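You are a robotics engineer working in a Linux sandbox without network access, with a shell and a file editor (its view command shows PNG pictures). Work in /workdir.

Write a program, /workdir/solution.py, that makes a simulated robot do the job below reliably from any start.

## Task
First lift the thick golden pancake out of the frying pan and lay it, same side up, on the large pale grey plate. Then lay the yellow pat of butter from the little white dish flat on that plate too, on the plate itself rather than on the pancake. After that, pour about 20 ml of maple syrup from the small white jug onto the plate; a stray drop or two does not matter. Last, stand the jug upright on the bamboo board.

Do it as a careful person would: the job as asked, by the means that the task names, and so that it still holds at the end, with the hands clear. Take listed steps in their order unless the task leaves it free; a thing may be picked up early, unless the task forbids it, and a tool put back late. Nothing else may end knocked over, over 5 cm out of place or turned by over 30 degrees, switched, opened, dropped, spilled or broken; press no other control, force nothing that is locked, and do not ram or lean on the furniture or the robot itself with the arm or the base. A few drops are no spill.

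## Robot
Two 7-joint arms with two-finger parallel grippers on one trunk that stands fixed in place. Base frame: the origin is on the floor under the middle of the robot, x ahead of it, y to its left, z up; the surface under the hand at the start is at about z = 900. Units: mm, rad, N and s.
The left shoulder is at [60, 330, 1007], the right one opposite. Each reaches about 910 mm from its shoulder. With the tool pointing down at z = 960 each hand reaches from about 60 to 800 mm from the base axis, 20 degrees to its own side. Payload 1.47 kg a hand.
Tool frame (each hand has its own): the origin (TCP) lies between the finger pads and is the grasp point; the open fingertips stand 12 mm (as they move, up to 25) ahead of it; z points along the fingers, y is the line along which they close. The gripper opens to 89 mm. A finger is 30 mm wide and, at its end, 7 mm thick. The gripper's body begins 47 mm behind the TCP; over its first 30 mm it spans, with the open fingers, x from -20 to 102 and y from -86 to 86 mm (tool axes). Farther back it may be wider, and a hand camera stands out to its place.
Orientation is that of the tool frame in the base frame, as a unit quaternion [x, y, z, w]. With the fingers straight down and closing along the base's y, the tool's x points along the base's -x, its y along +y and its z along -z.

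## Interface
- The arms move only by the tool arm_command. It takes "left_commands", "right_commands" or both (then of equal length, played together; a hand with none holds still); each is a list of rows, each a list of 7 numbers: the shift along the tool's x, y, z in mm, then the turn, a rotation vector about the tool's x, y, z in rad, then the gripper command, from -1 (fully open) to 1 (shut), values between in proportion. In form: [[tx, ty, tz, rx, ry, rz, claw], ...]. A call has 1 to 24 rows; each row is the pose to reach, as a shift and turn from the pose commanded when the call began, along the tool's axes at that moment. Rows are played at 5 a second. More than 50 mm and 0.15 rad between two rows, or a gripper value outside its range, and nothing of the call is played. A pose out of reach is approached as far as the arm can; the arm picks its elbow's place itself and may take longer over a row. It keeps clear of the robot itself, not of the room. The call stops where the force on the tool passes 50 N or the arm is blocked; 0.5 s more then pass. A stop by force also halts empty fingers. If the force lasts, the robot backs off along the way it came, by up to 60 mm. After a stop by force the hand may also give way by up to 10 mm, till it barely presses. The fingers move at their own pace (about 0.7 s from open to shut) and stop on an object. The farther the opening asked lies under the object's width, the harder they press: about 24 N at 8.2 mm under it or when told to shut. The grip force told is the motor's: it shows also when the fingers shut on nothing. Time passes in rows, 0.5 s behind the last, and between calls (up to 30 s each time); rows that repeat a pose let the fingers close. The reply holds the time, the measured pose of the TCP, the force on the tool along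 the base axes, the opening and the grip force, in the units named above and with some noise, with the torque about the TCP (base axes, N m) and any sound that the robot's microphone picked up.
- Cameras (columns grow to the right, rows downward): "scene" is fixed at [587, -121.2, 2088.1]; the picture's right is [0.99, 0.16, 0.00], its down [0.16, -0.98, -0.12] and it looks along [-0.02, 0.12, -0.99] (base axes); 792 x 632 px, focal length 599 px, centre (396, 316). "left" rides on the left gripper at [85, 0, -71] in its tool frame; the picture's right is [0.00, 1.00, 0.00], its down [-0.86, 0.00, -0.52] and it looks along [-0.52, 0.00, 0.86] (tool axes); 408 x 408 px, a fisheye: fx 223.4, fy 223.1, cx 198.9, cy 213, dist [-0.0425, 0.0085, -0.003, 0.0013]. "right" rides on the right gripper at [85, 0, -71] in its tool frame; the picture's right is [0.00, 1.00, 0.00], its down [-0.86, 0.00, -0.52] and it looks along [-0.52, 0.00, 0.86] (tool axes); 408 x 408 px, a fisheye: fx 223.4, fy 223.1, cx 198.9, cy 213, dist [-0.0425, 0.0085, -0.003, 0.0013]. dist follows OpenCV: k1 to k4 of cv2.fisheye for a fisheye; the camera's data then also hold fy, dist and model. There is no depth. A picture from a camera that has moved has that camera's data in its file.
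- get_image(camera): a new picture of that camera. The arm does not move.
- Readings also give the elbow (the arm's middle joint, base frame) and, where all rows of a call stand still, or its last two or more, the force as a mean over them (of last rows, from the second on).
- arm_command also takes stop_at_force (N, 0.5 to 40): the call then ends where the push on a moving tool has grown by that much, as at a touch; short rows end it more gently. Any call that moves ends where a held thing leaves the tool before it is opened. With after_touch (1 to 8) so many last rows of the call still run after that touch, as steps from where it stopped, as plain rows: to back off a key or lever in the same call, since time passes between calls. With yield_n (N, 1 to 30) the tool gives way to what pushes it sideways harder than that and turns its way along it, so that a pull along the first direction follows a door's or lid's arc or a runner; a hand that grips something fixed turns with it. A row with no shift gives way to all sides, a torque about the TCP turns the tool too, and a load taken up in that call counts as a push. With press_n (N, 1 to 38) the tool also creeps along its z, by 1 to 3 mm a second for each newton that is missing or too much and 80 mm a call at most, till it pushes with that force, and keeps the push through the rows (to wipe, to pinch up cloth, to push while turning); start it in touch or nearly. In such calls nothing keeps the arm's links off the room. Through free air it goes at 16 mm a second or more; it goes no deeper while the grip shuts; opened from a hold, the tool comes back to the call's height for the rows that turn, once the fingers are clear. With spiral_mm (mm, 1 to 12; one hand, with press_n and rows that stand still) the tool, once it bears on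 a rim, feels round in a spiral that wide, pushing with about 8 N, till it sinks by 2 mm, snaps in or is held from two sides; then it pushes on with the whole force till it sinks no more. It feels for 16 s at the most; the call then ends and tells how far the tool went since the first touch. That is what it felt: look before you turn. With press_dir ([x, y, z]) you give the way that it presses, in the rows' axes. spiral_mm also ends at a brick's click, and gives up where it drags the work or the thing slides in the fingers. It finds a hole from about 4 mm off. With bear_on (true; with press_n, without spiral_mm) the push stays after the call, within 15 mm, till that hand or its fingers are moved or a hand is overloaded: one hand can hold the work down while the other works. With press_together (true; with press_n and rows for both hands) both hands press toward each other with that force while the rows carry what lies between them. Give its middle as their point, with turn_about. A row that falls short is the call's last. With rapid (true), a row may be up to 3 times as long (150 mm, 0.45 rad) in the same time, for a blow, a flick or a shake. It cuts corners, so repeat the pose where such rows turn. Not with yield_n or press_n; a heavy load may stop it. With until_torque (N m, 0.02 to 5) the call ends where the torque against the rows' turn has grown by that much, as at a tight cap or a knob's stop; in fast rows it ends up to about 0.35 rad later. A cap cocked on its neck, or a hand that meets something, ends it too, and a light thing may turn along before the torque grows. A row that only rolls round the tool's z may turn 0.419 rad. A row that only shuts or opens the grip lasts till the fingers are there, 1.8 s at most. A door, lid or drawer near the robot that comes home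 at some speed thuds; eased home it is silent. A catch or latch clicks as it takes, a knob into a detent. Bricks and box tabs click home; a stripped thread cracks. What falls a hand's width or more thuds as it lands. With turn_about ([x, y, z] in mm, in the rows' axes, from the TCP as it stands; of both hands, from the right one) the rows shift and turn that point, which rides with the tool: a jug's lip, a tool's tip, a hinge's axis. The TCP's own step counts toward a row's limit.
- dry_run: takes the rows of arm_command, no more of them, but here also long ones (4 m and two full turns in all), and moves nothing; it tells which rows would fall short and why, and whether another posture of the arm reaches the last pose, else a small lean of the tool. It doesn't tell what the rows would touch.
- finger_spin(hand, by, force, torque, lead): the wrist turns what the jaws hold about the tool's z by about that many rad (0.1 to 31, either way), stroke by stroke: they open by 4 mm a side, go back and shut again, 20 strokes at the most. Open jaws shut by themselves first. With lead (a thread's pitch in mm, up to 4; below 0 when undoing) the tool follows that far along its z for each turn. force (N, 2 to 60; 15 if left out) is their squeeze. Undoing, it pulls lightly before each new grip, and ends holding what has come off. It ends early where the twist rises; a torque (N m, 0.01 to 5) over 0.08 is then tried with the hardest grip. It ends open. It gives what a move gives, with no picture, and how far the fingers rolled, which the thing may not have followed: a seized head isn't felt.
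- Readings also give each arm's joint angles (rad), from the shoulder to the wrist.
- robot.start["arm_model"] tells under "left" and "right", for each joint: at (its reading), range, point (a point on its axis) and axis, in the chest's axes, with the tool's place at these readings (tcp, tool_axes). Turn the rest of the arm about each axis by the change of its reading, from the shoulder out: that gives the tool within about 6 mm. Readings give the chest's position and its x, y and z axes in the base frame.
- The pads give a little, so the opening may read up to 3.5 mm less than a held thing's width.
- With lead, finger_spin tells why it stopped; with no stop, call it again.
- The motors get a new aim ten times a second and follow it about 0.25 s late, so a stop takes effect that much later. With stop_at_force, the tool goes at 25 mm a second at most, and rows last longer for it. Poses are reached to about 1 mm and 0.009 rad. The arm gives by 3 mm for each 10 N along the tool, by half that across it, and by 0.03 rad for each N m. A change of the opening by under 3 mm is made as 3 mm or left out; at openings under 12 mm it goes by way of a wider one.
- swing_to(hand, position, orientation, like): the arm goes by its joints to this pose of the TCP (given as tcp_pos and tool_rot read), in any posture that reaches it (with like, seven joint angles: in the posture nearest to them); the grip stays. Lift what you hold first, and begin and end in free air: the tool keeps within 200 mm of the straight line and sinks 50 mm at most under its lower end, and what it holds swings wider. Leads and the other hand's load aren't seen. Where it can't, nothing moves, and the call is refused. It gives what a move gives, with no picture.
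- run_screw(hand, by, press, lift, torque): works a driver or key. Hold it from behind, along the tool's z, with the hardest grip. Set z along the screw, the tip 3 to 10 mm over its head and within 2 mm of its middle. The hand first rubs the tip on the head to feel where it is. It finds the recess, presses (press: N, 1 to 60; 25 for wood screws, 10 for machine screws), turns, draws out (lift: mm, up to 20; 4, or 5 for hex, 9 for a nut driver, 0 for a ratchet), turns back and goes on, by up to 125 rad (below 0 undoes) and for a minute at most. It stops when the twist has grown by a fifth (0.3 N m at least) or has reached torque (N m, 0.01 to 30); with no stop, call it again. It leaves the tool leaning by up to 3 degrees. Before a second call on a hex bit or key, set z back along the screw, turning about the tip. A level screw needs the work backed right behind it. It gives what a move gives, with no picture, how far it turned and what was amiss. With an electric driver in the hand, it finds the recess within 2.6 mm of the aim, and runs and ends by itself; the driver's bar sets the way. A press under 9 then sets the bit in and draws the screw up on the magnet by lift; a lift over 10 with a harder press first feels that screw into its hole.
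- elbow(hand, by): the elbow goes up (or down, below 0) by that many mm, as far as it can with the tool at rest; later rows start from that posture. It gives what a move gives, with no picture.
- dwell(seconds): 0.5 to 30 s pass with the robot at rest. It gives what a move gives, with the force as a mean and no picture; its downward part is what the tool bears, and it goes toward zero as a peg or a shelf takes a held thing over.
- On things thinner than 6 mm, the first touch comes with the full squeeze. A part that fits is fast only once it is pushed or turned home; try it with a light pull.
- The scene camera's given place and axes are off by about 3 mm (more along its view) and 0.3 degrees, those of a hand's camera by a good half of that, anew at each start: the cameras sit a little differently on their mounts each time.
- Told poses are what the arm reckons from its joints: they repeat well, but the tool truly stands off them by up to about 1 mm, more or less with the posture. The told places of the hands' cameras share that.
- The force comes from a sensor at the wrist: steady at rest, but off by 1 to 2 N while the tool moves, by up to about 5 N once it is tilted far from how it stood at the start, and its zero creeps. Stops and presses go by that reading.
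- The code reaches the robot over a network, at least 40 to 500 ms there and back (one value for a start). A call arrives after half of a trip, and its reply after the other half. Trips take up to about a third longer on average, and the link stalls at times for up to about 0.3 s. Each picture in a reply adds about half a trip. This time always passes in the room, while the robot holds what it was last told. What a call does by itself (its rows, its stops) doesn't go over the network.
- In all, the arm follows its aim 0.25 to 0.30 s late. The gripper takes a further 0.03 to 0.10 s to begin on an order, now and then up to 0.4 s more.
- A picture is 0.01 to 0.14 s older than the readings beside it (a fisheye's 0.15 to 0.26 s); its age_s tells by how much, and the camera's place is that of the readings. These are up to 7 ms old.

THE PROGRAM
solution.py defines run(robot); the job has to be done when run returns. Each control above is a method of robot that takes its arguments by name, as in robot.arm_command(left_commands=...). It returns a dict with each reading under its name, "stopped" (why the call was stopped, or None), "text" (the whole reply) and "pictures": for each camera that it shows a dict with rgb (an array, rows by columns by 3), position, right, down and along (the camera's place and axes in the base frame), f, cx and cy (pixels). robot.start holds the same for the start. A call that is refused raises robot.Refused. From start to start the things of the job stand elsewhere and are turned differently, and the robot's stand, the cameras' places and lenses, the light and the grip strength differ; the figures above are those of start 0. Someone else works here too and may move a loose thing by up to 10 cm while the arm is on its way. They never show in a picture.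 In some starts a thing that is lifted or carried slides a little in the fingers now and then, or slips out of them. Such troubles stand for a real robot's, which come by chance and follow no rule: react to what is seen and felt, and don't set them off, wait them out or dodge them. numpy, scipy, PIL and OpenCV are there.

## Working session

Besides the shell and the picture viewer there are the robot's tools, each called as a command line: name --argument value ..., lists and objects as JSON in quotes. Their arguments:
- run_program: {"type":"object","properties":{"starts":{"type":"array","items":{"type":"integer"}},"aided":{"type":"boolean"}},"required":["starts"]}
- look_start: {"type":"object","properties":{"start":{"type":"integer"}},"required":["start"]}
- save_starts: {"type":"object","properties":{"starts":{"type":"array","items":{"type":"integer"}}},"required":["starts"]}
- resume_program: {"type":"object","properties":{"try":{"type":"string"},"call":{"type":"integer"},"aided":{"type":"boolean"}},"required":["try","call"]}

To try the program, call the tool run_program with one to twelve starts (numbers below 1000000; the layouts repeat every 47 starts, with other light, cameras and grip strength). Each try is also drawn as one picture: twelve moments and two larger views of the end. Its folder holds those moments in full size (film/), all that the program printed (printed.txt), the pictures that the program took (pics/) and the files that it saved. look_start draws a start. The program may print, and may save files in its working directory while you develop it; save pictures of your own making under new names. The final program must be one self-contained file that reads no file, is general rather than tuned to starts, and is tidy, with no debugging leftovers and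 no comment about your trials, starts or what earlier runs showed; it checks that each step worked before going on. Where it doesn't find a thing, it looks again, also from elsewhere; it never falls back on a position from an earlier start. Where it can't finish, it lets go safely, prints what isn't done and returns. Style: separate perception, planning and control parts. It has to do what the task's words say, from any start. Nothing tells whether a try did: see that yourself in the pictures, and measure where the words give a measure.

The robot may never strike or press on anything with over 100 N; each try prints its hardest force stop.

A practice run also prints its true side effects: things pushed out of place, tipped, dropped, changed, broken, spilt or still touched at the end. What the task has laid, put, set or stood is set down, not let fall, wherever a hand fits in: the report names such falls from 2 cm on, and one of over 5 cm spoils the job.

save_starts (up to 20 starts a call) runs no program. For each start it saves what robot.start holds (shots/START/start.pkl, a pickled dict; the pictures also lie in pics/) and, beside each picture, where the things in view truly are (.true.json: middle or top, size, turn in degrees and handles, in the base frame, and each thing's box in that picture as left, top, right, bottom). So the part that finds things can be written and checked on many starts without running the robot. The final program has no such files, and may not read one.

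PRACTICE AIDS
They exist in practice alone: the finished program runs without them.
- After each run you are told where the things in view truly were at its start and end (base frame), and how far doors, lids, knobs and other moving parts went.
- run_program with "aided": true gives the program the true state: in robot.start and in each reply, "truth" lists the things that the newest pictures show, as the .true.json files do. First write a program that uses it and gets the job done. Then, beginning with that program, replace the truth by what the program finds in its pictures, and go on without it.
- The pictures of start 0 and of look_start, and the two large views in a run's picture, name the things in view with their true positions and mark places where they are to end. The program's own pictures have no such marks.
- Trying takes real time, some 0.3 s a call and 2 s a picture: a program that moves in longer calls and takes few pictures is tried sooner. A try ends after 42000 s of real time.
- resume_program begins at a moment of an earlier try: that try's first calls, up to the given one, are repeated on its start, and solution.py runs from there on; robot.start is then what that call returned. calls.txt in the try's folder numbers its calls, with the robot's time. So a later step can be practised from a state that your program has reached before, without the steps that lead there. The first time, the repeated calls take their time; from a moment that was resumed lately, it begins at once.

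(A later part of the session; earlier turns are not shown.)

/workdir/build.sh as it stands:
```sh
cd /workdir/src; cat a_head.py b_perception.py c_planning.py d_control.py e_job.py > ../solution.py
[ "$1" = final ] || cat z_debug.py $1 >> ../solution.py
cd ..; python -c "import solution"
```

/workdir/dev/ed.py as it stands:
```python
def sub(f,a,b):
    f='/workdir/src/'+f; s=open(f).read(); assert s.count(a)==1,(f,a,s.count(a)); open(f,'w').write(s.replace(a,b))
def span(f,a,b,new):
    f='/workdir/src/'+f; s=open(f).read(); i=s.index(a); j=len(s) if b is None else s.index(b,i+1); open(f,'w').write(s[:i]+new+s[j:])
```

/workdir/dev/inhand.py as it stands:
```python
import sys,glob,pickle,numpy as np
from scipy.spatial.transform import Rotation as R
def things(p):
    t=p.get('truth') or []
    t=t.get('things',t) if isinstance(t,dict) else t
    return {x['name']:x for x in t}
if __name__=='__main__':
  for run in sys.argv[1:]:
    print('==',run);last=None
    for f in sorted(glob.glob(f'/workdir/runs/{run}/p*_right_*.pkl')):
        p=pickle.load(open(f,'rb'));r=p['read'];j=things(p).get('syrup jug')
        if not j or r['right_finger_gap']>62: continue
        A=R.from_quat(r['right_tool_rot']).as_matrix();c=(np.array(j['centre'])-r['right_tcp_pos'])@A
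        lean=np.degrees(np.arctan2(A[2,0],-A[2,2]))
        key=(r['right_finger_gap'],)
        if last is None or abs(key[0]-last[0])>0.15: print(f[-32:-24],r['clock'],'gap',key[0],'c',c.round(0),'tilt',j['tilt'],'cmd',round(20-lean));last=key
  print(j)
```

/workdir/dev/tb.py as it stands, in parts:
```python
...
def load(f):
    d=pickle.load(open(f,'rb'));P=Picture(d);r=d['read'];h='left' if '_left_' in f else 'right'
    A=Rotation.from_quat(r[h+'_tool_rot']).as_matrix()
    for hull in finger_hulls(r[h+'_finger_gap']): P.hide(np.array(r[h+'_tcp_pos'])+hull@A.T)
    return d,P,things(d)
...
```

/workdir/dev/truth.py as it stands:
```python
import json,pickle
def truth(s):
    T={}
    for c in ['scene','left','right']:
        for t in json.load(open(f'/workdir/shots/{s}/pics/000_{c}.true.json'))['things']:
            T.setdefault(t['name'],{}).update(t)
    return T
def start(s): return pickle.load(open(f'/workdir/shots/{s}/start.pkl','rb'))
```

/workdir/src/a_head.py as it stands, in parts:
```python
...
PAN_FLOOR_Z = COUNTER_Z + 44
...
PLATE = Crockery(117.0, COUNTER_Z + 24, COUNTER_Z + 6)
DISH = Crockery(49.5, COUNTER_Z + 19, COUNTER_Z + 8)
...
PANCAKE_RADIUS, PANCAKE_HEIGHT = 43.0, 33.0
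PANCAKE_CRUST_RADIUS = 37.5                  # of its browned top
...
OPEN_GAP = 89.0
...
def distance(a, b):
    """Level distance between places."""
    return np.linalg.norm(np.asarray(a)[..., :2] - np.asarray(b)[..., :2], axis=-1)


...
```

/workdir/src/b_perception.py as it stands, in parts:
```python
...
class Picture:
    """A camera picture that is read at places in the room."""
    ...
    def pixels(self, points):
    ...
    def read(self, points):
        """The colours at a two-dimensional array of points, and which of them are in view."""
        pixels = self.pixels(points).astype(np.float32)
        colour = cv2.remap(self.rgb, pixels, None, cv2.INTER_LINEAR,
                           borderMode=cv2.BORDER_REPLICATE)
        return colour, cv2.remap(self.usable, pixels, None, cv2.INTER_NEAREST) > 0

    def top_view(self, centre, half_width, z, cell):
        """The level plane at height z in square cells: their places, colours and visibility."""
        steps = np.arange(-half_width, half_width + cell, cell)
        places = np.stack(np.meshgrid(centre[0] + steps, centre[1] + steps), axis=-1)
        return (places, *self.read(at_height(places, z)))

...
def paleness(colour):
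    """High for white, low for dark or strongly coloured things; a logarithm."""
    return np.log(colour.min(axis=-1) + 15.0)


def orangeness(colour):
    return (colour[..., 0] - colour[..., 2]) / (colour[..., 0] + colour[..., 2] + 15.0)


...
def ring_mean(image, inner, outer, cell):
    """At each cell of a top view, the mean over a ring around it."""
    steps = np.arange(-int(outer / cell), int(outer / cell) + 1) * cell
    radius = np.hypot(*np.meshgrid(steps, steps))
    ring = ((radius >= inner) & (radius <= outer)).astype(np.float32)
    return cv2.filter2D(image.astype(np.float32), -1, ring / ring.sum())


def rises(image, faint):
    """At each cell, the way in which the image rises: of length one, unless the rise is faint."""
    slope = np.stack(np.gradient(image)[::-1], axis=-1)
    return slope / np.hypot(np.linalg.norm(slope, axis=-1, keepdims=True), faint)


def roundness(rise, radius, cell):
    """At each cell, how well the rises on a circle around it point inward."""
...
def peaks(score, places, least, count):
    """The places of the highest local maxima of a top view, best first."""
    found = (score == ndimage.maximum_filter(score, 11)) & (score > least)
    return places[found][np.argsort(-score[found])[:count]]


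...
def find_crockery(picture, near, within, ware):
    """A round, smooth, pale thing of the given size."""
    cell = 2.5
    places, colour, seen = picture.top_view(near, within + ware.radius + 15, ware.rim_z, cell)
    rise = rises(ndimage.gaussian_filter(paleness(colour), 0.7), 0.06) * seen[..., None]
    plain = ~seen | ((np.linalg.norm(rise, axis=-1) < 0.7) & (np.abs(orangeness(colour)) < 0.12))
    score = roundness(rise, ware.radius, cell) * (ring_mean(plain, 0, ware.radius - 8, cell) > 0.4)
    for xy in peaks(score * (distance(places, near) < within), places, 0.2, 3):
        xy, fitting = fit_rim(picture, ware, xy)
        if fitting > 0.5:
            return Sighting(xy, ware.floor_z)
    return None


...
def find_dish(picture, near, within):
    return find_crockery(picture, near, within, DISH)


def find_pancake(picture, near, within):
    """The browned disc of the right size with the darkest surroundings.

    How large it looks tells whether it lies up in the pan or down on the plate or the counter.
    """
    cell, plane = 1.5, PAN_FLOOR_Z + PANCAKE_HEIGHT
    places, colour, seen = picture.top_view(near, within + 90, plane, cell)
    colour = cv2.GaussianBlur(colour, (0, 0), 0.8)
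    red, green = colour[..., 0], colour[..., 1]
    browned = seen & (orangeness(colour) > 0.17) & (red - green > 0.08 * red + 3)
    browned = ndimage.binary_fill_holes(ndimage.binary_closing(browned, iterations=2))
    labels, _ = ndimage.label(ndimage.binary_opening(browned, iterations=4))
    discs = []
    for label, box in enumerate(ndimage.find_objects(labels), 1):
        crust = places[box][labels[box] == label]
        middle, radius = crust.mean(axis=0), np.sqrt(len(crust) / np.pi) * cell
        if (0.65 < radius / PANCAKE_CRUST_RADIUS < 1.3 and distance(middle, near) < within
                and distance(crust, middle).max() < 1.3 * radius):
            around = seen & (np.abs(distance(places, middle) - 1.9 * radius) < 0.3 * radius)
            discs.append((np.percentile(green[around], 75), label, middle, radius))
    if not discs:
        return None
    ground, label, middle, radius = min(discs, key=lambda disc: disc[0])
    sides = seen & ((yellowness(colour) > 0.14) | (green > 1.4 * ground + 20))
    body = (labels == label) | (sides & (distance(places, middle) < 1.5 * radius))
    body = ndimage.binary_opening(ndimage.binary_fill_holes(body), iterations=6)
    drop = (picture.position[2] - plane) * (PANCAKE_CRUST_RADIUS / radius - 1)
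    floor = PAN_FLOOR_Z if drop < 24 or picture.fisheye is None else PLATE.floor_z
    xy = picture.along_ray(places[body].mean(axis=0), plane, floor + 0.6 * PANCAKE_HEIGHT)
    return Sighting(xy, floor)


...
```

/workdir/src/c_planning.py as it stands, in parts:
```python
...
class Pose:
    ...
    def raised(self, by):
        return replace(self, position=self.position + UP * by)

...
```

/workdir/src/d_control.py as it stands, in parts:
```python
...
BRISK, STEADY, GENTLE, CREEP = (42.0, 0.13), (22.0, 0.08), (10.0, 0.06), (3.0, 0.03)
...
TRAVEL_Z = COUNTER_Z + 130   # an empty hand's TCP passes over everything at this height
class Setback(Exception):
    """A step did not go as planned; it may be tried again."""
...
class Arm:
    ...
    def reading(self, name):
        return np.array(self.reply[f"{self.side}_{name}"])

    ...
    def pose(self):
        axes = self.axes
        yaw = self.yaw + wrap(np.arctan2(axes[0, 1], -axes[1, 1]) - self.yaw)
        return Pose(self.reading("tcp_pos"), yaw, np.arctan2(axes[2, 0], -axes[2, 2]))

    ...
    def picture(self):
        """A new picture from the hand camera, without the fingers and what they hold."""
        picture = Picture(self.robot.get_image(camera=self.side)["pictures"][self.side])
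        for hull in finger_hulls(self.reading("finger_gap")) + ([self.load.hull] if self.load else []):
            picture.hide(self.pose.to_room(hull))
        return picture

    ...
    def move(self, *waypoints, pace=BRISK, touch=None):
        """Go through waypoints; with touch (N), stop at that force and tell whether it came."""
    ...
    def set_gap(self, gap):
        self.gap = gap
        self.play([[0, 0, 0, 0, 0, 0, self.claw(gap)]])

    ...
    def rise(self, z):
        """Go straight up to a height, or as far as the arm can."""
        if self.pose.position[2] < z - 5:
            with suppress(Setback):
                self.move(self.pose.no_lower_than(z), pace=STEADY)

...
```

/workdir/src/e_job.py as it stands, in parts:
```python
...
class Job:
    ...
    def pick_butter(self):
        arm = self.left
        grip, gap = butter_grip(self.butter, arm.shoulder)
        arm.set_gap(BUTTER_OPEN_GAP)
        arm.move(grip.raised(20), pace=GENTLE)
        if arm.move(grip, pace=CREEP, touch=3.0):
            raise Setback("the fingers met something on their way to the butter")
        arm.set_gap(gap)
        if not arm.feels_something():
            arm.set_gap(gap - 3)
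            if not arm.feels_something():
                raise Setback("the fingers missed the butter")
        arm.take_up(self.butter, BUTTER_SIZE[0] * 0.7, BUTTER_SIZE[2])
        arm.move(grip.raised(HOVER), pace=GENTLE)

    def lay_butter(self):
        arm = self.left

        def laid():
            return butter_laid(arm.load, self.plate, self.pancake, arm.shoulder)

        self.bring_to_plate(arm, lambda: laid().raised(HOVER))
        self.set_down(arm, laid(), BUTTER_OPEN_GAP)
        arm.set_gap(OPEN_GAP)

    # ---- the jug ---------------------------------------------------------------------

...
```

```bash
cd /workdir && cat dev/t5.py dev/tscene.py src/z_debug.py src/x_dump.py dev/margins.py; ls runs | tail -30; ls shots
```

```text
from tb import *
def probe(picture,near,ware):
    cell=2.5
    places, colour, seen = picture.top_view(near, 20 + ware.radius + 15, ware.rim_z, cell)
    rise = rises(ndimage.gaussian_filter(paleness(colour), 0.7), 0.06) * seen[..., None]
    sm=(np.linalg.norm(rise, axis=-1) < 0.7);gr=(np.abs(orangeness(colour)) < 0.12)
    sc=roundness(rise, ware.radius, cell)*(distance(places,near)<15);i=np.unravel_index(sc.argmax(),sc.shape)
    return [round(float(v),2) for v in (sc[i],*[ring_mean(~seen|m,0,ware.radius-8,cell)[i] for m in (sm&gr,sm,gr)],fit_rim(picture,ware,places[i])[1])]
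for name,ware,pats in (('butter dish',DISH,['p*_left_serve_butter.pkl']),('serving plate',PLATE,['p*_inspect_plate.pkl','p*_left_bring*.pkl','p*_right_bring*.pkl'])):
  for pat in pats:
    R=[]
    for f in sorted(glob.glob('/workdir/runs/0[1-9]*/'+pat)):
        if int(f[14:17])<16:continue
        d,P,T=load(f)
        if name not in T:continue
        c=np.array(T[name]['centre'][:2])
        if distance(P.position,c)>(50 if ware is DISH else 130) or P.position[2]>1160:continue
        R.append((probe(P,c,ware),f[14:33]))
    print(name,pat,len(R))
    for k in (0,1,4): print('  ',k,*sorted(R,key=lambda r:r[0][k])[:3])
import time
exec(open('../src/a_head.py').read()+open('../src/b_perception.py').read())
from truth import *
def jugtrue(t):
    y=np.radians(t['yaw'])+np.pi;return np.array(t['centre'][:2])+13*heading(y),y
if __name__=='__main__':
  for s in range(35):
    T=truth(s);P=Picture(start(s)['pictures']['scene']);t0=time.time()
    e=lambda f,c:None if f is None else np.round(f.xy-np.array(c[:2])).astype(int)
    pl=find_plate(P,[450,0],550);di=find_dish(P,[450,0],550);ca=find_pancake(P,[500,200],550);j=find_jug(P,[400,-200],400)
    c,y=jugtrue(T['syrup jug']);b=find_room_on_board(P,[550,0],600)
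    print(s,'pl',e(pl,T['serving plate']['centre']),'di',e(di,T['butter pat']['centre']),'ca',e(ca,T['golden pancake']['centre']),ca and round(ca.yaw,1),'jug',e(j,c),j and round(np.degrees(wrap(j.yaw-y))),find_jug.q[:2],'bo',b and (len(b[0])*9//1000,int(b[1].max())),round(time.time()-t0,1))


# ---- development log (not part of the final program)
import pickle as _pickle, time as _time, sys as _sys
_plain_run = run
class _Spy:
    def __init__(s, robot):
        s._r = robot; s.start = robot.start; s.Refused = robot.Refused; s.n = 0; s.last = robot.start
        s.log = open('log.txt', 'w', buffering=1); s.calls = 0
    def __getattr__(s, name):
        def call(**kw):
            f = _sys._getframe(1); st = []
            while f:
                if f.f_code.co_name not in ('play', 'move', 'run', 'attempt', '<lambda>', '<module>', 'picture', 'watch', 'locate', 'w') and f.f_globals is globals(): st.append(f.f_code.co_name)
                f = f.f_back
            o = getattr(s._r, name)(**kw); s.calls += 1
            if name == 'get_image':
                c = kw['camera']; p = dict(o['pictures'][c]); p['truth'] = o.get('truth')
                p['read'] = {k: v for k, v in s.last.items() if k not in ('pictures', 'text', 'truth')}
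                _pickle.dump(p, open(f'p{s.n:03d}_{c}_{st[0]}.pkl', 'wb'))
                t = o.get('truth') or []
                t = t.get('things', t) if isinstance(t, dict) else t
                T = ' '.join(f"{x['name'].split()[-1]}={','.join(str(int(v)) for v in x['centre'])}" + (f"/{x['tilt']}" if 'jug' in x['name'] else '') for x in t if x['name'] in ('golden pancake', 'butter pat', 'syrup jug', 'serving plate'))
                print(f"{s.calls} PIC {s.n} {c} {T}", file=s.log); s.n += 1
            elif name == 'dry_run':
                print(s.calls, 'dry', o['text'][:70].replace('\n', ' '), file=s.log)
            else:
                s.last = o; h = kw.get('hand') or ('left' if 'left_commands' in kw else 'right')
                extra = [l for l in o['text'].split('\n') if l and not l.startswith(('left', 'right', 'chest', 'clock', 'stopped'))]
                print(s.calls, o['clock'], '<'.join(st[:2]), h[0], *np.round(o[h + '_tcp_pos']).astype(int), 'Fz', o[h + '_force'][2], 'gap', o[h + '_finger_gap'], o[h + '_grasp_force'], (o['stopped'] or '')[28:75], *[e[:80] for e in extra], file=s.log)
            return o
        return call
def run(robot):
    spy = _Spy(robot); G = globals()
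    def logged(name):
        g = G[name]
        def w(*a, **k):
            t = _time.process_time(); r = g(*a, **k)
            print('   ', name, (f'{r.xy[0]:.1f} {r.xy[1]:.1f} {r.z:.0f} yaw {np.degrees(r.yaw):.0f}' if isinstance(r, Sighting) else r), getattr(w, 'q', ''), f'{_time.process_time() - t:.2f}s', file=spy.log)
            return r
        G[name] = w
    for n in ('find_plate', 'find_dish', 'find_pancake', 'find_butter', 'find_jug', 'puddle_volume', 'jug_spot'): logged(n)
    u = SyrupMeter.update
    def update(m, tilt, area):
        u(m, tilt, area); print(f'    METER {np.degrees(tilt):.1f} {area:.1f} {m.poured:.1f}', file=spy.log)
    SyrupMeter.update = update
    _plain_run(spy)
def _dump(self):
    arm = self.right
    if not arm.load: self.pick_jug()
    spot = np.array([430., -230.])
    def t(a): return pour_pose(arm.load, spot, arm.shoulder, np.radians(a))
    arm.move(t(15).raised(50), pace=STEADY)
    arm.move(*[t(a) for a in range(20, 100, 4)], pace=STEADY); self.robot.dwell(seconds=3.0)
    with suppress(Setback): arm.move(*[t(a) for a in range(100, 133, 4)], pace=STEADY)
    self.robot.dwell(seconds=10.0); arm.picture()
    arm.move(*[t(a) for a in range(128, 0, -4)], pace=STEADY)
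    raise SystemExit
Job.stand_jug = _dump
_run2 = run
def run(robot):
    with suppress(SystemExit): _run2(robot)
import sys,glob,re
for run in sorted(r for p in sys.argv[1:] for r in glob.glob('/workdir/runs/'+p)):
    L=open(run+'/log.txt').read().split('\n');q=lambda n:[m.group(1) for l in L if n in l and (m:=re.search(r'\[([0-9.]+)',l))]
    met=[];tr='?'
    for l in L:
        if m:=re.search(r'jug=\S+/(\d+)',l):tr=m.group(1)
        if 'METER' in l and float(l.split()[2])>0: met.append(f"{tr}:{l.split()[2]}>{l.split()[3]}")
    gaps=[float(l.split(' gap ')[1].split()[0]) for l in L if 'wait<pour' in l]
    none=[l.split()[0] for i,l in enumerate(L) if ' None' in l and 'puddle' not in L[i+1]]
    print(run[14:].replace('_start','/'),'b',min(q('find_butter'),default=None),'j',min(q('find_jug'),default=None),'gap',gaps[-1:],*met,none or '')
017_start4
017_start5
017_start7
017_start8
017_start9
018_start2
018_start3
018_start4
018_start5
018_start7
018_start8
018_start9
019_start2
019_start9
020_start1
020_start10
020_start12
020_start13
020_start14
020_start21
021_start15
021_start16
021_start17
021_start18
021_start19
021_start20
021_start22
021_start23
021_start24
021_start6
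0
1
10
11
12
13
14
15
16
17
18
19
2
20
21
22
23
24
25
26
27
28
29
3
30
31
32
33
34
4
5
6
7
8
9
```

```bash
cd /workdir/dev && python - <<'E'
from ed import *
sub('b_perception.py',"(np.abs(orangeness(colour)) < 0.12))","(np.abs(orangeness(colour)) < 0.17))")
sub('e_job.py','''        if arm.move(grip, pace=CREEP, touch=3.0):
            raise Setback("the fingers met something on their way to the butter")
''','''        if arm.move(grip, pace=CREEP, touch=3.0):
            higher = arm.pose.position[2] - grip.position[2]
            if higher > 7:
                raise Setback("the fingers met something on their way to the butter")
            grip = grip.raised(higher + 2.5)
            self.butter = replace(self.butter, z=self.butter.z + higher + 2.5)
            arm.move(grip)
''')
sub('e_job.py','''            arm.set_gap(OPEN_GAP)
            arm.rise(TRAVEL_Z)
''','''            arm.set_gap(min(arm.reading("finger_gap") + 20, OPEN_GAP))
            arm.rise(TRAVEL_Z)
            arm.set_gap(OPEN_GAP)
''')
E
sed -i 's/< 0.12)/< 0.17)/' t5.py; python t5.py; python tscene.py; grep -n "butter" ../runs/021_start20/log.txt | head -40
```

```text
butter dish p*_left_serve_butter.pkl 70
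   0 ([0.76, 0.61, 0.7, 0.88, 1.0], '021_start17/p011_le') ([0.76, 0.62, 0.72, 0.89, 1.0], '021_start18/p010_le') ([0.79, 0.68, 0.78, 0.9, 1.0], '020_start12/p010_le')
   1 ([0.88, 0.54, 0.64, 0.87, 1.0], '021_start20/p011_le') ([0.86, 0.54, 0.64, 0.87, 1.0], '021_start20/p012_le') ([0.93, 0.55, 0.64, 0.9, 1.0], '021_start19/p010_le')
   4 ([0.87, 0.58, 0.64, 0.9, 1.0], '016_start0/p010_lef') ([0.91, 0.59, 0.65, 0.9, 1.0], '016_start0/p011_lef') ([0.85, 0.59, 0.65, 0.92, 1.0], '016_start11/p010_le')
serving plate p*_inspect_plate.pkl 170
   0 ([0.43, 0.97, 0.97, 1.0, 1.0], '016_start25/p002_le') ([0.44, 0.78, 0.88, 0.87, 1.0], '016_start25/p009_le') ([0.44, 0.78, 0.87, 0.87, 1.0], '016_start25/p016_le')
   1 ([0.55, 0.65, 0.76, 0.85, 1.0], '021_start20/p016_le') ([0.55, 0.65, 0.75, 0.85, 1.0], '021_start20/p017_le') ([0.73, 0.69, 0.77, 0.86, 1.0], '020_start21/p014_le')
   4 ([0.71, 0.76, 0.85, 0.85, 0.95], '020_start13/p015_le') ([0.71, 0.95, 0.95, 1.0, 0.96], '016_start13/p001_le') ([0.72, 0.79, 0.86, 0.87, 0.96], '016_start13/p007_le')
serving plate p*_left_bring*.pkl 112
   0 ([0.33, 0.85, 0.93, 0.88, 0.97], '021_start23/p013_le') ([0.35, 0.85, 0.93, 0.89, 1.0], '021_start23/p012_le') ([0.36, 0.73, 0.89, 0.77, 1.0], '016_start25/p007_le')
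   1 ([0.42, 0.65, 0.84, 0.71, 1.0], '020_start21/p005_le') ([0.42, 0.65, 0.84, 0.71, 1.0], '020_start21/p006_le') ([0.47, 0.65, 0.89, 0.69, 1.0], '021_start17/p005_le')
   4 ([0.45, 0.83, 0.92, 0.87, 0.89], '017_start8/p012_lef') ([0.44, 0.83, 0.92, 0.87, 0.89], '017_start8/p013_lef') ([0.4, 0.68, 0.92, 0.71, 0.91], '021_start24/p005_le')
serving plate p*_right_bring*.pkl 169
   0 ([0.41, 0.78, 0.88, 0.88, 0.99], '017_start2/p019_rig') ([0.42, 0.73, 0.83, 0.87, 1.0], '021_start18/p021_ri') ([0.43, 0.79, 0.89, 0.88, 1.0], '017_start2/p020_rig')
   1 ([0.81, 0.68, 0.78, 0.87, 0.87], '016_start0/p065_rig') ([0.81, 0.68, 0.78, 0.86, 0.86], '016_start0/p066_rig') ([0.77, 0.68, 0.78, 0.86, 0.87], '016_start0/p085_rig')
   4 ([0.44, 0.71, 0.81, 0.87, 0.69], '021_start18/p019_ri') ([0.81, 0.68, 0.78, 0.86, 0.86], '016_start0/p066_rig') ([0.81, 0.68, 0.78, 0.87, 0.87], '016_start0/p065_rig')
0 pl [-1 -1] di [-2  1] ca [-2 -2] 0.0 jug [-2  0] 1 [0.71, 0.29] bo (144, 146) 0.4
1 pl [-3 -4] di [-5 -3] ca [-4 -3] 0.0 jug [-6 -4] 0 [0.55, 0.26] bo (144, 147) 0.4
2 pl [1 0] di [ 409 -193] ca [-1 -1] 0.0 jug [ 1 -4] 0 [0.67, 0.26] bo (101, 126) 0.4
3 pl [-6  2] di [-7  3] ca [-7  0] 0.0 jug [-10   2] -2 [0.48, 0.3] bo (144, 145) 0.4
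4 pl [ 5 -3] di [ 4 -3] ca [ 2 -3] 0.0 jug [ 2 -4] -1 [0.68, 0.35] bo (140, 144) 0.4
5 pl [7 1] di [7 3] ca [6 2] 0.0 jug [4 3] 0 [0.66, 0.39] bo (144, 144) 0.4
6 pl [-2  3] di [-1  4] ca [-1  3] 0.0 jug [-4  3] 0 [0.69, 0.35] bo (143, 146) 0.4
7 pl [-3 -1] di [-4  0] ca [-3 -1] 0.0 jug [-4 -3] 0 [0.64, 0.34] bo (146, 147) 0.4
8 pl [0 7] di [-2 10] ca [0 7] 0.0 jug [-4  6] 1 [0.54, 0.3] bo (144, 144) 0.4
9 pl [-3 -2] di [-4 -2] ca [-5 -3] 0.0 jug [-6 -5] -1 [0.69, 0.32] bo (140, 144) 0.4
10 pl [ 9 -7] di [ 7 -8] ca [ 4 -7] 0.0 jug [ 6 -7] 2 [0.52, 0.29] bo (139, 144) 0.4
11 pl [-6 10] di [-6 13] ca [-5 11] 0.0 jug [-4  8] 1 [0.64, 0.31] bo (139, 146) 0.4
12 pl [ 2 -4] di [ 1 -2] ca [-1  0] 0.0 jug [ 1 -3] 1 [0.6, 0.25] bo (143, 146) 0.4
13 pl [ 1 -6] di [-1 -5] ca [-1 -6] 0.0 jug None None [0.31, 0.28] bo (140, 145) 0.4
14 pl [-5 -5] di [-5 -5] ca [-8 -8] 0.0 jug [-6 -5] 2 [0.71, 0.35] bo (144, 145) 0.4
15 pl [2 1] di [1 3] ca [2 4] 0.0 jug [-1  0] 1 [0.59, 0.37] bo (143, 144) 0.4
16 pl [-3 -2] di [-3 -2] ca [-7 -2] 0.0 jug [-4 -1] -1 [0.74, 0.36] bo (136, 143) 0.4
17 pl [-2  0] di [-2  0] ca [-3  0] 0.0 jug [-4 -3] -2 [0.5, 0.39] bo (146, 145) 0.4
18 pl [-2 -3] di [-3 -3] ca [-4 -2] 0.0 jug [-1 -5] 3 [0.55, 0.34] bo (141, 144) 0.4
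19 pl [2 3] di [0 6] ca [2 5] 0.0 jug [-3  5] -3 [0.58, 0.4] bo (153, 148) 0.4
20 pl [-2 -5] di [-3 -4] ca [-2 -3] 0.0 jug [-8 -3] 172 [0.52, 0.41] bo (164, 147) 0.4
21 pl [1 4] di [1 5] ca [ 283 -261] 0.0 jug [3 6] 3 [0.81, 0.31] bo (151, 147) 0.4
22 pl [8 0] di [9 0] ca [ 6 -1] 0.0 jug [7 1] 0 [0.79, 0.27] bo (151, 147) 0.4
23 pl [ 3 -3] di [ 1 -3] ca [-2 -4] 0.0 jug [ 3 -1] 3 [0.58, 0.36] bo (142, 144) 0.4
24 pl [-2 -3] di [-3 -4] ca [-6 -6] 0.0 jug [-6 -4] -1 [0.57, 0.3] bo (136, 144) 0.4
25 pl [ 9 -2] di [ 9 -1] ca [ 8 -1] 0.0 jug [ 7 -3] 1 [0.76, 0.3] bo (135, 141) 0.4
26 pl [ 1 -9] di [ 1 -8] ca [  0 -11] 0.0 jug [  0 -10] 3 [0.67, 0.3] bo (146, 145) 0.4
27 pl [ 0 -1] di [0 0] ca [ 0 -2] 0.0 jug [-2 -1] 0 [0.66, 0.32] bo (147, 147) 0.4
28 pl [-3 -2] di [-3 -1] ca [-5 -4] 0.0 jug [-2 -2] 1 [0.61, 0.33] bo (145, 147) 0.4
29 pl [-1 -6] di [-1 -5] ca [ -2 -10] 0.0 jug [-2 -8] -2 [0.76, 0.31] bo (141, 144) 0.4
30 pl [-8  0] di [-10   2] ca [-11   2] 0.0 jug [-8  3] 0 [0.62, 0.32] bo (141, 144) 0.3
31 pl [ 3 -3] di [ 3 -1] ca [1 3] 0.0 jug [ 3 -3] 0 [0.63, 0.36] bo (145, 146) 0.3
32 pl [ 3 -1] di [ 2 -1] ca [ 0 -2] 0.0 jug [ 1 -1] 0 [0.56, 0.42] bo (136, 143) 0.3
33 pl [-2  3] di [-3  4] ca [-4  3] 0.0 jug [-2  2] 0 [0.72, 0.36] bo (144, 144) 0.3
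34 pl [ 3 -4] di [ 1 -2] ca [ 3 -2] 0.0 jug [ 0 -6] -1 [0.53, 0.28] bo (142, 146) 0.3
42:30 46.8 travel<serve_butter l 366 300 993 Fz -0.1 gap 88.7 0.0 
45:    find_butter None [0.17, 0.15, 0.15, 0.16, 0.12, 0.12] 0.07s
46:    find_butter 369.8 298.9 900 yaw 7 [0.96, 0.25, 0.25, 0.21, 0.25, 0.21] 0.08s
47:32 48.3 travel<serve_butter l 369 304 986 Fz 0.0 gap 88.7 0.1 
50:    find_butter None [0.16, 0.14, 0.14, 0.16, 0.11, 0.12] 0.06s
51:    find_butter 369.8 298.4 900 yaw 6 [0.96, 0.23, 0.26, 0.26, 0.18, 0.26] 0.07s
52:34 50.1 set_gap<pick_butter l 369 304 986 Fz 0.1 gap 42.5 0.1 
53:35 51.6 pick_butter<serve_butter l 369 303 952 Fz -0.3 gap 42.5 0.0 
54:36 53.7 pick_butter<serve_butter l 370 303 936 Fz 1.2 gap 42.5 0.1 : the force on the tool changed by as much as w
57:39 57.9 travel<serve_butter l 370 304 986 Fz 0.8 gap 88.7 0.0 
60:    find_butter 368.9 301.6 908 yaw 4 [0.96, 0.12, 0.15, 0.13, 0.15, 0.22] 0.05s
61:41 59.1 travel<serve_butter l 368 306 994 Fz 0.0 gap 88.7 0.1 
64:    find_butter 369.3 302.1 908 yaw 4 [0.96, 0.12, 0.14, 0.22, 0.16, 0.15] 0.05s
65:43 60.8 set_gap<pick_butter l 368 306 994 Fz 0.0 gap 41.9 0.1 
66:44 62.3 pick_butter<serve_butter l 369 306 959 Fz 0.2 gap 41.9 0.0 
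67:45 64.4 pick_butter<serve_butter l 369 306 939 Fz 0.5 gap 41.9 0.0 
68:46 65.5 set_gap<pick_butter l 369 306 939 Fz 0.8 gap 25.2 1.1 
72:50 70.8 pick_butter<serve_butter l 369 307 982 Fz 0.0 gap 25.2 0.5 
79:55 77.0 set_down<lay_butter l 350 144 938 Fz 1.2 gap 25.2 1.4 
81:57 79.8 set_down<lay_butter l 349 144 969 Fz 0.2 gap 42.5 0.0 
82:58 81.1 set_gap<lay_butter l 349 144 969 Fz 0.3 gap 88.4 0.1 
90:    find_butter 355.8 138.3 906 yaw -1 [0.94, 0.19, 0.14, 0.13, 0.14, 0.13] 0.08s
```

```bash
cd /workdir/dev && cat tb.py | head -30; python - <<'E'
exec(open('../src/a_head.py').read()+open('../src/b_perception.py').read())
from truth import *
from PIL import Image
ims=[]
for s,f in ((2,lambda P:find_dish(P,[450,0],550)),(21,lambda P:find_pancake(P,[500,200],550))):
    d=start(s)['pictures']['scene'];P=Picture(d);r=f(P);im=np.array(d['rgb']).copy()
    px=P.pixels(r.foot);cv2.circle(im,tuple(int(v) for v in px),30,(255,0,0),1);ims.append(im)
Image.fromarray(np.hstack(ims)).save('/tmp/m.png')
E
```

```text
import sys,glob,pickle
exec(open('../src/a_head.py').read()+open('../src/b_perception.py').read()+open('../src/c_planning.py').read())
from inhand import things
def load(f):
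    d=pickle.load(open(f,'rb'));P=Picture(d);r=d['read'];h='left' if '_left_' in f else 'right'
    A=Rotation.from_quat(r[h+'_tool_rot']).as_matrix()
    for hull in finger_hulls(r[h+'_finger_gap']): P.hide(np.array(r[h+'_tcp_pos'])+hull@A.T)
    return d,P,things(d)
def butter_set(pat='0[1-9][0-9]_start*'):
    for f in sorted(glob.glob(f'/workdir/runs/{pat}/p*_left_*_butter.pkl')):
        d,P,T=load(f)
        if 'butter pat' not in T or d['read']['left_finger_gap']<30:continue
        t=T['butter pat'];c=np.array(t['centre'])
        if distance(P.position,c)>110 or P.position[2]>1160:continue
        k=np.array(t['corners']);dd=sorted([k[0]-k[3],k[0]-k[1]],key=np.linalg.norm)[1]
        ware=DISH if 'butter dish' in T and distance(T['butter dish']['centre'],c)<40 else PLATE
        g=np.array(T['butter dish' if ware is DISH else 'serving plate']['centre'][:2])
        yield f,P,c,bearing(dd),ware,g
if __name__=='__main__':
    from mont import mont
    ims=[];names=[]
    for f,P,c,y,ware,g in butter_set():
        pl,q=fit_butter(P,c[:2],ware.floor_z,BUTTER_SIZE)
        places,col,seen=P.top_view(c,36,ware.floor_z+11,.5)
        D=distance(places,c);Y=yellowness(col);B=np.log(col[...,0]+25)
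        if ware is PLATE or len(names)==0 or names[-1][:7]!=f[14:17]+'/'+f.split('start')[1][:2]+'d':
            names.append(f[14:17]+'/'+f.split('start')[1][:2]+('d' if ware is DISH else 'p')+' %.2f %.2f'%(q,np.median(Y[D<9])-np.median(Y[(D>20)&(D<30)])));ims.append(col.astype(np.uint8)[...,::-1].copy())
    mont(ims,'/tmp/m.png',9,1.2,names)
```

View /tmp/m.png

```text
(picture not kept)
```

```bash
cd /workdir/dev && cat > t6.py <<'E'
import glob,pickle
exec(open('../src/a_head.py').read()+open('../src/b_perception.py').read())
from truth import *
from inhand import things
def cands(picture,near,within):
    cell, plane = 1.5, PAN_FLOOR_Z + PANCAKE_HEIGHT
    places, colour, seen = picture.top_view(near, within + 90, plane, cell)
    colour = cv2.GaussianBlur(colour, (0, 0), 0.8)
    red, green = colour[..., 0], colour[..., 1]
    browned = seen & (orangeness(colour) > 0.17) & (red - green > 0.08 * red + 3)
    browned = ndimage.binary_fill_holes(ndimage.binary_closing(browned, iterations=2))
    labels, _ = ndimage.label(ndimage.binary_opening(browned, iterations=4))
    for label, box in enumerate(ndimage.find_objects(labels), 1):
        m=labels[box]==label
        crust = places[box][m]
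        middle, radius = crust.mean(axis=0), np.sqrt(len(crust) / np.pi) * cell
        el=distance(crust, middle).max()/radius
        if (0.6 < radius / PANCAKE_CRUST_RADIUS < 1.4 and distance(middle, near) < within and el < 1.5):
            around = seen & (np.abs(distance(places, middle) - 1.9 * radius) < 0.3 * radius)
            ev=np.linalg.eigvalsh(np.cov(crust.T))
            g=np.percentile(green[around], 75)
            yield middle,dict(r=radius/37.5,el=el,ax=np.sqrt(ev[1]/ev[0]),g=g,rel=(g+15)/(np.median(red[box][m])+15),o=np.median(orangeness(colour[box])[m]),d=distance(middle,[460,198]))
if __name__=='__main__':
  R={}
  for s in range(35):
    T=truth(s);P=Picture(start(s)['pictures']['scene'])
    for m,f in cands(P,[500,0],750):
        k='true' if distance(m,T['golden pancake']['centre'])<30 else ('rack' if m[1]<-100 else 'other')
        R.setdefault(k,[]).append(f)
        if k=='other':print(s,m.round(),{a:round(float(b),2) for a,b in f.items()})
  for f in sorted(glob.glob('/workdir/runs/0[12]*/p*_left_serve_pancake.pkl')):
    if int(f[14:17])<16:continue
    d=pickle.load(open(f,'rb'));P=Picture(d);T=things(d)
    if 'golden pancake' not in T:continue
    c=T['golden pancake']['centre']
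    for m,q in cands(P,c[:2],40): R.setdefault('hand pan' if c[2]>950 else 'hand plate',[]).append(q)
  for k,L in R.items():
    print(k,len(L),{a:(round(float(min(f[a] for f in L)),2),round(float(max(f[a] for f in L)),2)) for a in L[0]})
E
python t6.py
```

```text
0 [1031.   85.] {'r': 1.12, 'el': 1.3, 'ax': 1.57, 'g': 85.6, 'rel': 0.77, 'o': 0.28, 'd': 582.0}
1 [1087.   81.] {'r': 1.15, 'el': 1.28, 'ax': 1.29, 'g': 93.56, 'rel': 0.93, 'o': 0.27, 'd': 637.71}
2 [1026.  107.] {'r': 1.0, 'el': 1.29, 'ax': 1.81, 'g': 69.26, 'rel': 0.55, 'o': 0.27, 'd': 573.55}
3 [1032.   90.] {'r': 1.08, 'el': 1.31, 'ax': 1.61, 'g': 75.36, 'rel': 0.75, 'o': 0.27, 'd': 581.91}
4 [1084.   90.] {'r': 0.95, 'el': 1.43, 'ax': 2.02, 'g': 89.13, 'rel': 0.68, 'o': 0.21, 'd': 633.45}
5 [1049.  135.] {'r': 0.98, 'el': 1.31, 'ax': 1.78, 'g': 63.37, 'rel': 0.6, 'o': 0.27, 'd': 591.94}
6 [1030.  155.] {'r': 1.05, 'el': 1.31, 'ax': 1.74, 'g': 113.04, 'rel': 0.96, 'o': 0.25, 'd': 572.06}
8 [1042.   89.] {'r': 1.15, 'el': 1.28, 'ax': 1.35, 'g': 104.76, 'rel': 0.97, 'o': 0.27, 'd': 592.25}
10 [1047.   85.] {'r': 1.02, 'el': 1.35, 'ax': 1.83, 'g': 101.23, 'rel': 0.88, 'o': 0.26, 'd': 597.61}
11 [1123.  107.] {'r': 0.99, 'el': 1.37, 'ax': 1.83, 'g': 94.09, 'rel': 0.72, 'o': 0.24, 'd': 669.36}
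12 [1034.   32.] {'r': 1.16, 'el': 1.22, 'ax': 1.31, 'g': 128.02, 'rel': 1.02, 'o': 0.26, 'd': 597.46}
14 [1076.   91.] {'r': 0.98, 'el': 1.28, 'ax': 1.81, 'g': 45.26, 'rel': 0.59, 'o': 0.27, 'd': 625.58}
15 [1037.   88.] {'r': 1.0, 'el': 1.41, 'ax': 1.89, 'g': 55.63, 'rel': 0.59, 'o': 0.26, 'd': 586.95}
16 [1075.   94.] {'r': 0.92, 'el': 1.34, 'ax': 1.92, 'g': 90.27, 'rel': 0.7, 'o': 0.22, 'd': 623.52}
19 [1042.   29.] {'r': 1.35, 'el': 1.37, 'ax': 1.62, 'g': 124.71, 'rel': 1.34, 'o': 0.25, 'd': 606.07}
21 [1024.  144.] {'r': 1.12, 'el': 1.25, 'ax': 1.7, 'g': 66.91, 'rel': 0.88, 'o': 0.31, 'd': 566.63}
23 [1035.   39.] {'r': 1.04, 'el': 1.36, 'ax': 1.75, 'g': 66.83, 'rel': 0.68, 'o': 0.26, 'd': 596.33}
24 [1030.  138.] {'r': 0.96, 'el': 1.31, 'ax': 1.8, 'g': 96.49, 'rel': 0.73, 'o': 0.25, 'd': 572.99}
26 [1037.   34.] {'r': 0.98, 'el': 1.28, 'ax': 1.8, 'g': 51.75, 'rel': 0.59, 'o': 0.28, 'd': 600.25}
27 [1083.   30.] {'r': 1.36, 'el': 1.18, 'ax': 1.13, 'g': 141.84, 'rel': 1.32, 'o': 0.25, 'd': 645.32}
28 [1020.  136.] {'r': 1.19, 'el': 1.27, 'ax': 1.23, 'g': 138.09, 'rel': 1.02, 'o': 0.26, 'd': 563.7}
30 [1021.  128.] {'r': 1.04, 'el': 1.36, 'ax': 1.64, 'g': 96.84, 'rel': 0.64, 'o': 0.22, 'd': 565.57}
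31 [1029.   73.] {'r': 1.12, 'el': 1.33, 'ax': 1.52, 'g': 109.65, 'rel': 0.86, 'o': 0.28, 'd': 583.05}
32 [1042.  140.] {'r': 0.92, 'el': 1.45, 'ax': 1.92, 'g': 96.97, 'rel': 0.74, 'o': 0.22, 'd': 584.46}
33 [1029.   42.] {'r': 1.08, 'el': 1.29, 'ax': 1.62, 'g': 75.25, 'rel': 0.64, 'o': 0.25, 'd': 589.41}
rack 80 {'r': (0.6, 1.37), 'el': (1.05, 1.4), 'ax': (1.04, 1.7), 'g': (42.62, 217.31), 'rel': (0.59, 1.62), 'o': (0.18, 0.55), 'd': (570.13, 939.87)}
other 25 {'r': (0.92, 1.36), 'el': (1.18, 1.45), 'ax': (1.13, 2.02), 'g': (45.26, 141.84), 'rel': (0.55, 1.34), 'o': (0.21, 0.31), 'd': (563.7, 669.36)}
true 35 {'r': (0.98, 1.14), 'el': (1.05, 1.25), 'ax': (1.02, 1.17), 'g': (51.41, 105.44), 'rel': (0.37, 0.65), 'o': (0.28, 0.48), 'd': (304.47, 419.56)}
hand pan 56 {'r': (0.97, 1.1), 'el': (1.06, 1.13), 'ax': (1.03, 1.15), 'g': (38.48, 100.13), 'rel': (0.36, 0.47), 'o': (0.3, 0.51), 'd': (306.41, 417.97)}
hand plate 28 {'r': (0.77, 0.85), 'el': (1.06, 1.09), 'ax': (1.07, 1.12), 'g': (157.12, 237.47), 'rel': (0.84, 1.01), 'o': (0.23, 0.48), 'd': (33.77, 123.37)}
```

```bash
cd /workdir/dev && python - <<'E'
from ed import *
sub('b_perception.py','''            discs.append((np.percentile(green[around], 75), label, middle, radius))
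    if not discs:
        return None
    ground, label, middle, radius = min(discs, key=lambda disc: disc[0])
''','''            ground = np.percentile(green[around], 75)
            doubt = stretch ** 2 * (ground + 15) / (np.median(red[labels == label]) + 15)
            discs.append((doubt, ground, label, middle, radius))
    if not discs:
        return None
    _, ground, label, middle, radius = min(discs, key=lambda disc: disc[0])
''')
sub('b_perception.py','''        if (0.65 < radius / PANCAKE_CRUST_RADIUS < 1.3 and distance(middle, near) < within
                and distance(crust, middle).max() < 1.3 * radius):
''','''        stretch = distance(crust, middle).max() / radius
        if (0.65 < radius / PANCAKE_CRUST_RADIUS < 1.3 and stretch < 1.35
                and distance(middle, near) < within):
''')
sub('b_perception.py','"""The browned disc of the right size with the darkest surroundings.','"""The browned disc of the right size that is roundest and has the darkest surroundings.')
E
python tscene.py | awk '{print}' | grep -E "^(2|21|13|20) "; python - <<'E'
from tb import *
from truth import *
def probe(picture,near,ware,w=20):
    cell=2.5
    places, colour, seen = picture.top_view(near, w + ware.radius + 15, ware.rim_z, cell)
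    rise = rises(ndimage.gaussian_filter(paleness(colour), 0.7), 0.06) * seen[..., None]
    plain = ~seen | ((np.linalg.norm(rise, axis=-1) < 0.7) & (np.abs(orangeness(colour)) < 0.17))
    score = roundness(rise, ware.radius, cell) * (ring_mean(plain, 0, ware.radius - 8, cell) > 0.4)
    return places,score
for ware,n in ((DISH,'butter dish'),(PLATE,'serving plate')):
  out=[]
  for s in range(35):
    T=truth(s);P=Picture(start(s)['pictures']['scene'])
    pl,sc=probe(P,np.array([460,198]),ware,520);D=distance(pl,T[n]['centre']);sc=sc*(distance(pl,[460,198])<520)
    out.append(f"{s}:{sc[D<20].max():.2f}/{sc[D>40].max():.2f}")
  print(n,*out)
E
```

```text
2 pl [1 0] di [ 409 -193] ca [-1 -1] 0.0 jug [ 1 -4] 0 [0.67, 0.26] bo (101, 126) 0.5
13 pl [ 1 -6] di [-1 -5] ca [-1 -6] 0.0 jug None None [0.31, 0.28] bo (140, 145) 0.4
20 pl [-2 -5] di [-3 -4] ca [-2 -3] 0.0 jug [-8 -3] 172 [0.52, 0.41] bo (164, 147) 0.4
21 pl [1 4] di [1 5] ca [-2  5] 0.0 jug [3 6] 3 [0.81, 0.31] bo (151, 147) 0.5
butter dish 0:0.88/0.52 1:0.88/0.48 2:0.16/0.47 3:0.90/0.53 4:0.93/0.47 5:0.84/0.49 6:0.91/0.38 7:0.91/0.49 8:0.92/0.58 9:0.92/0.46 10:0.92/0.51 11:0.84/0.46 12:0.90/0.55 13:0.94/0.48 14:0.91/0.53 15:0.88/0.51 16:0.90/0.49 17:0.90/0.53 18:0.88/0.52 19:0.83/0.58 20:0.83/0.56 21:0.87/0.52 22:0.88/0.48 23:0.96/0.57 24:0.94/0.50 25:0.88/0.50 26:0.92/0.59 27:0.93/0.52 28:0.46/0.46 29:0.89/0.49 30:0.91/0.49 31:0.88/0.47 32:0.90/0.45 33:0.85/0.50 34:0.86/0.43
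serving plate 0:0.66/0.28 1:0.92/0.34 2:0.80/0.32 3:0.95/0.30 4:0.95/0.29 5:0.96/0.44 6:0.97/0.28 7:0.94/0.27 8:0.94/0.33 9:0.97/0.25 10:0.94/0.29 11:0.94/0.28 12:0.62/0.28 13:0.96/0.27 14:0.95/0.34 15:0.64/0.35 16:0.95/0.30 17:0.93/0.30 18:0.96/0.30 19:0.90/0.29 20:0.95/0.29 21:0.79/0.40 22:0.97/0.30 23:0.92/0.33 24:0.95/0.32 25:0.63/0.30 26:0.96/0.34 27:0.97/0.30 28:0.79/0.32 29:0.94/0.25 30:0.75/0.31 31:0.71/0.38 32:0.95/0.29 33:0.95/0.30 34:0.92/0.33
```

```bash
cd /workdir/dev && python - <<'E'
from ed import *
sub('b_perception.py','''    for xy in peaks(score * (distance(places, near) < within), places, 0.2, 3):
        xy, fitting''','''    by_chance = 24.0 / ware.radius   # the smaller a circle, the better clutter imitates it
    for xy in peaks(score * (distance(places, near) < within), places, by_chance, 3):
        xy, fitting''')
E
python tscene.py | grep -E "^(2|28) "; cd ..; bash build.sh x_dump.py; grep -n "higher" src/e_job.py; grep -n "finger_gap\") + 20" src/e_job.py
```

```text
2 pl [1 0] di None ca [-1 -1] 0.0 jug [ 1 -4] 0 [0.67, 0.26] bo (101, 126) 0.4
28 pl [-3 -2] di None ca [-5 -4] 0.0 jug [-2 -2] 1 [0.61, 0.33] bo (145, 147) 0.4
115:        higher = arm.pose.position[2] - grip.position[2]
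116:        if not touched or higher > 25:
118:        arm.move(grip.raised(higher + 1.5))
124:        arm.take_up(replace(pancake, z=pancake.z + higher), PANCAKE_RADIUS, PANCAKE_HEIGHT)
165:            higher = arm.pose.position[2] - grip.position[2]
166:            if higher > 7:
168:            grip = grip.raised(higher + 2.5)
169:            self.butter = replace(self.butter, z=self.butter.z + higher + 2.5)
308:            arm.set_gap(min(arm.reading("finger_gap") + 20, OPEN_GAP))
```

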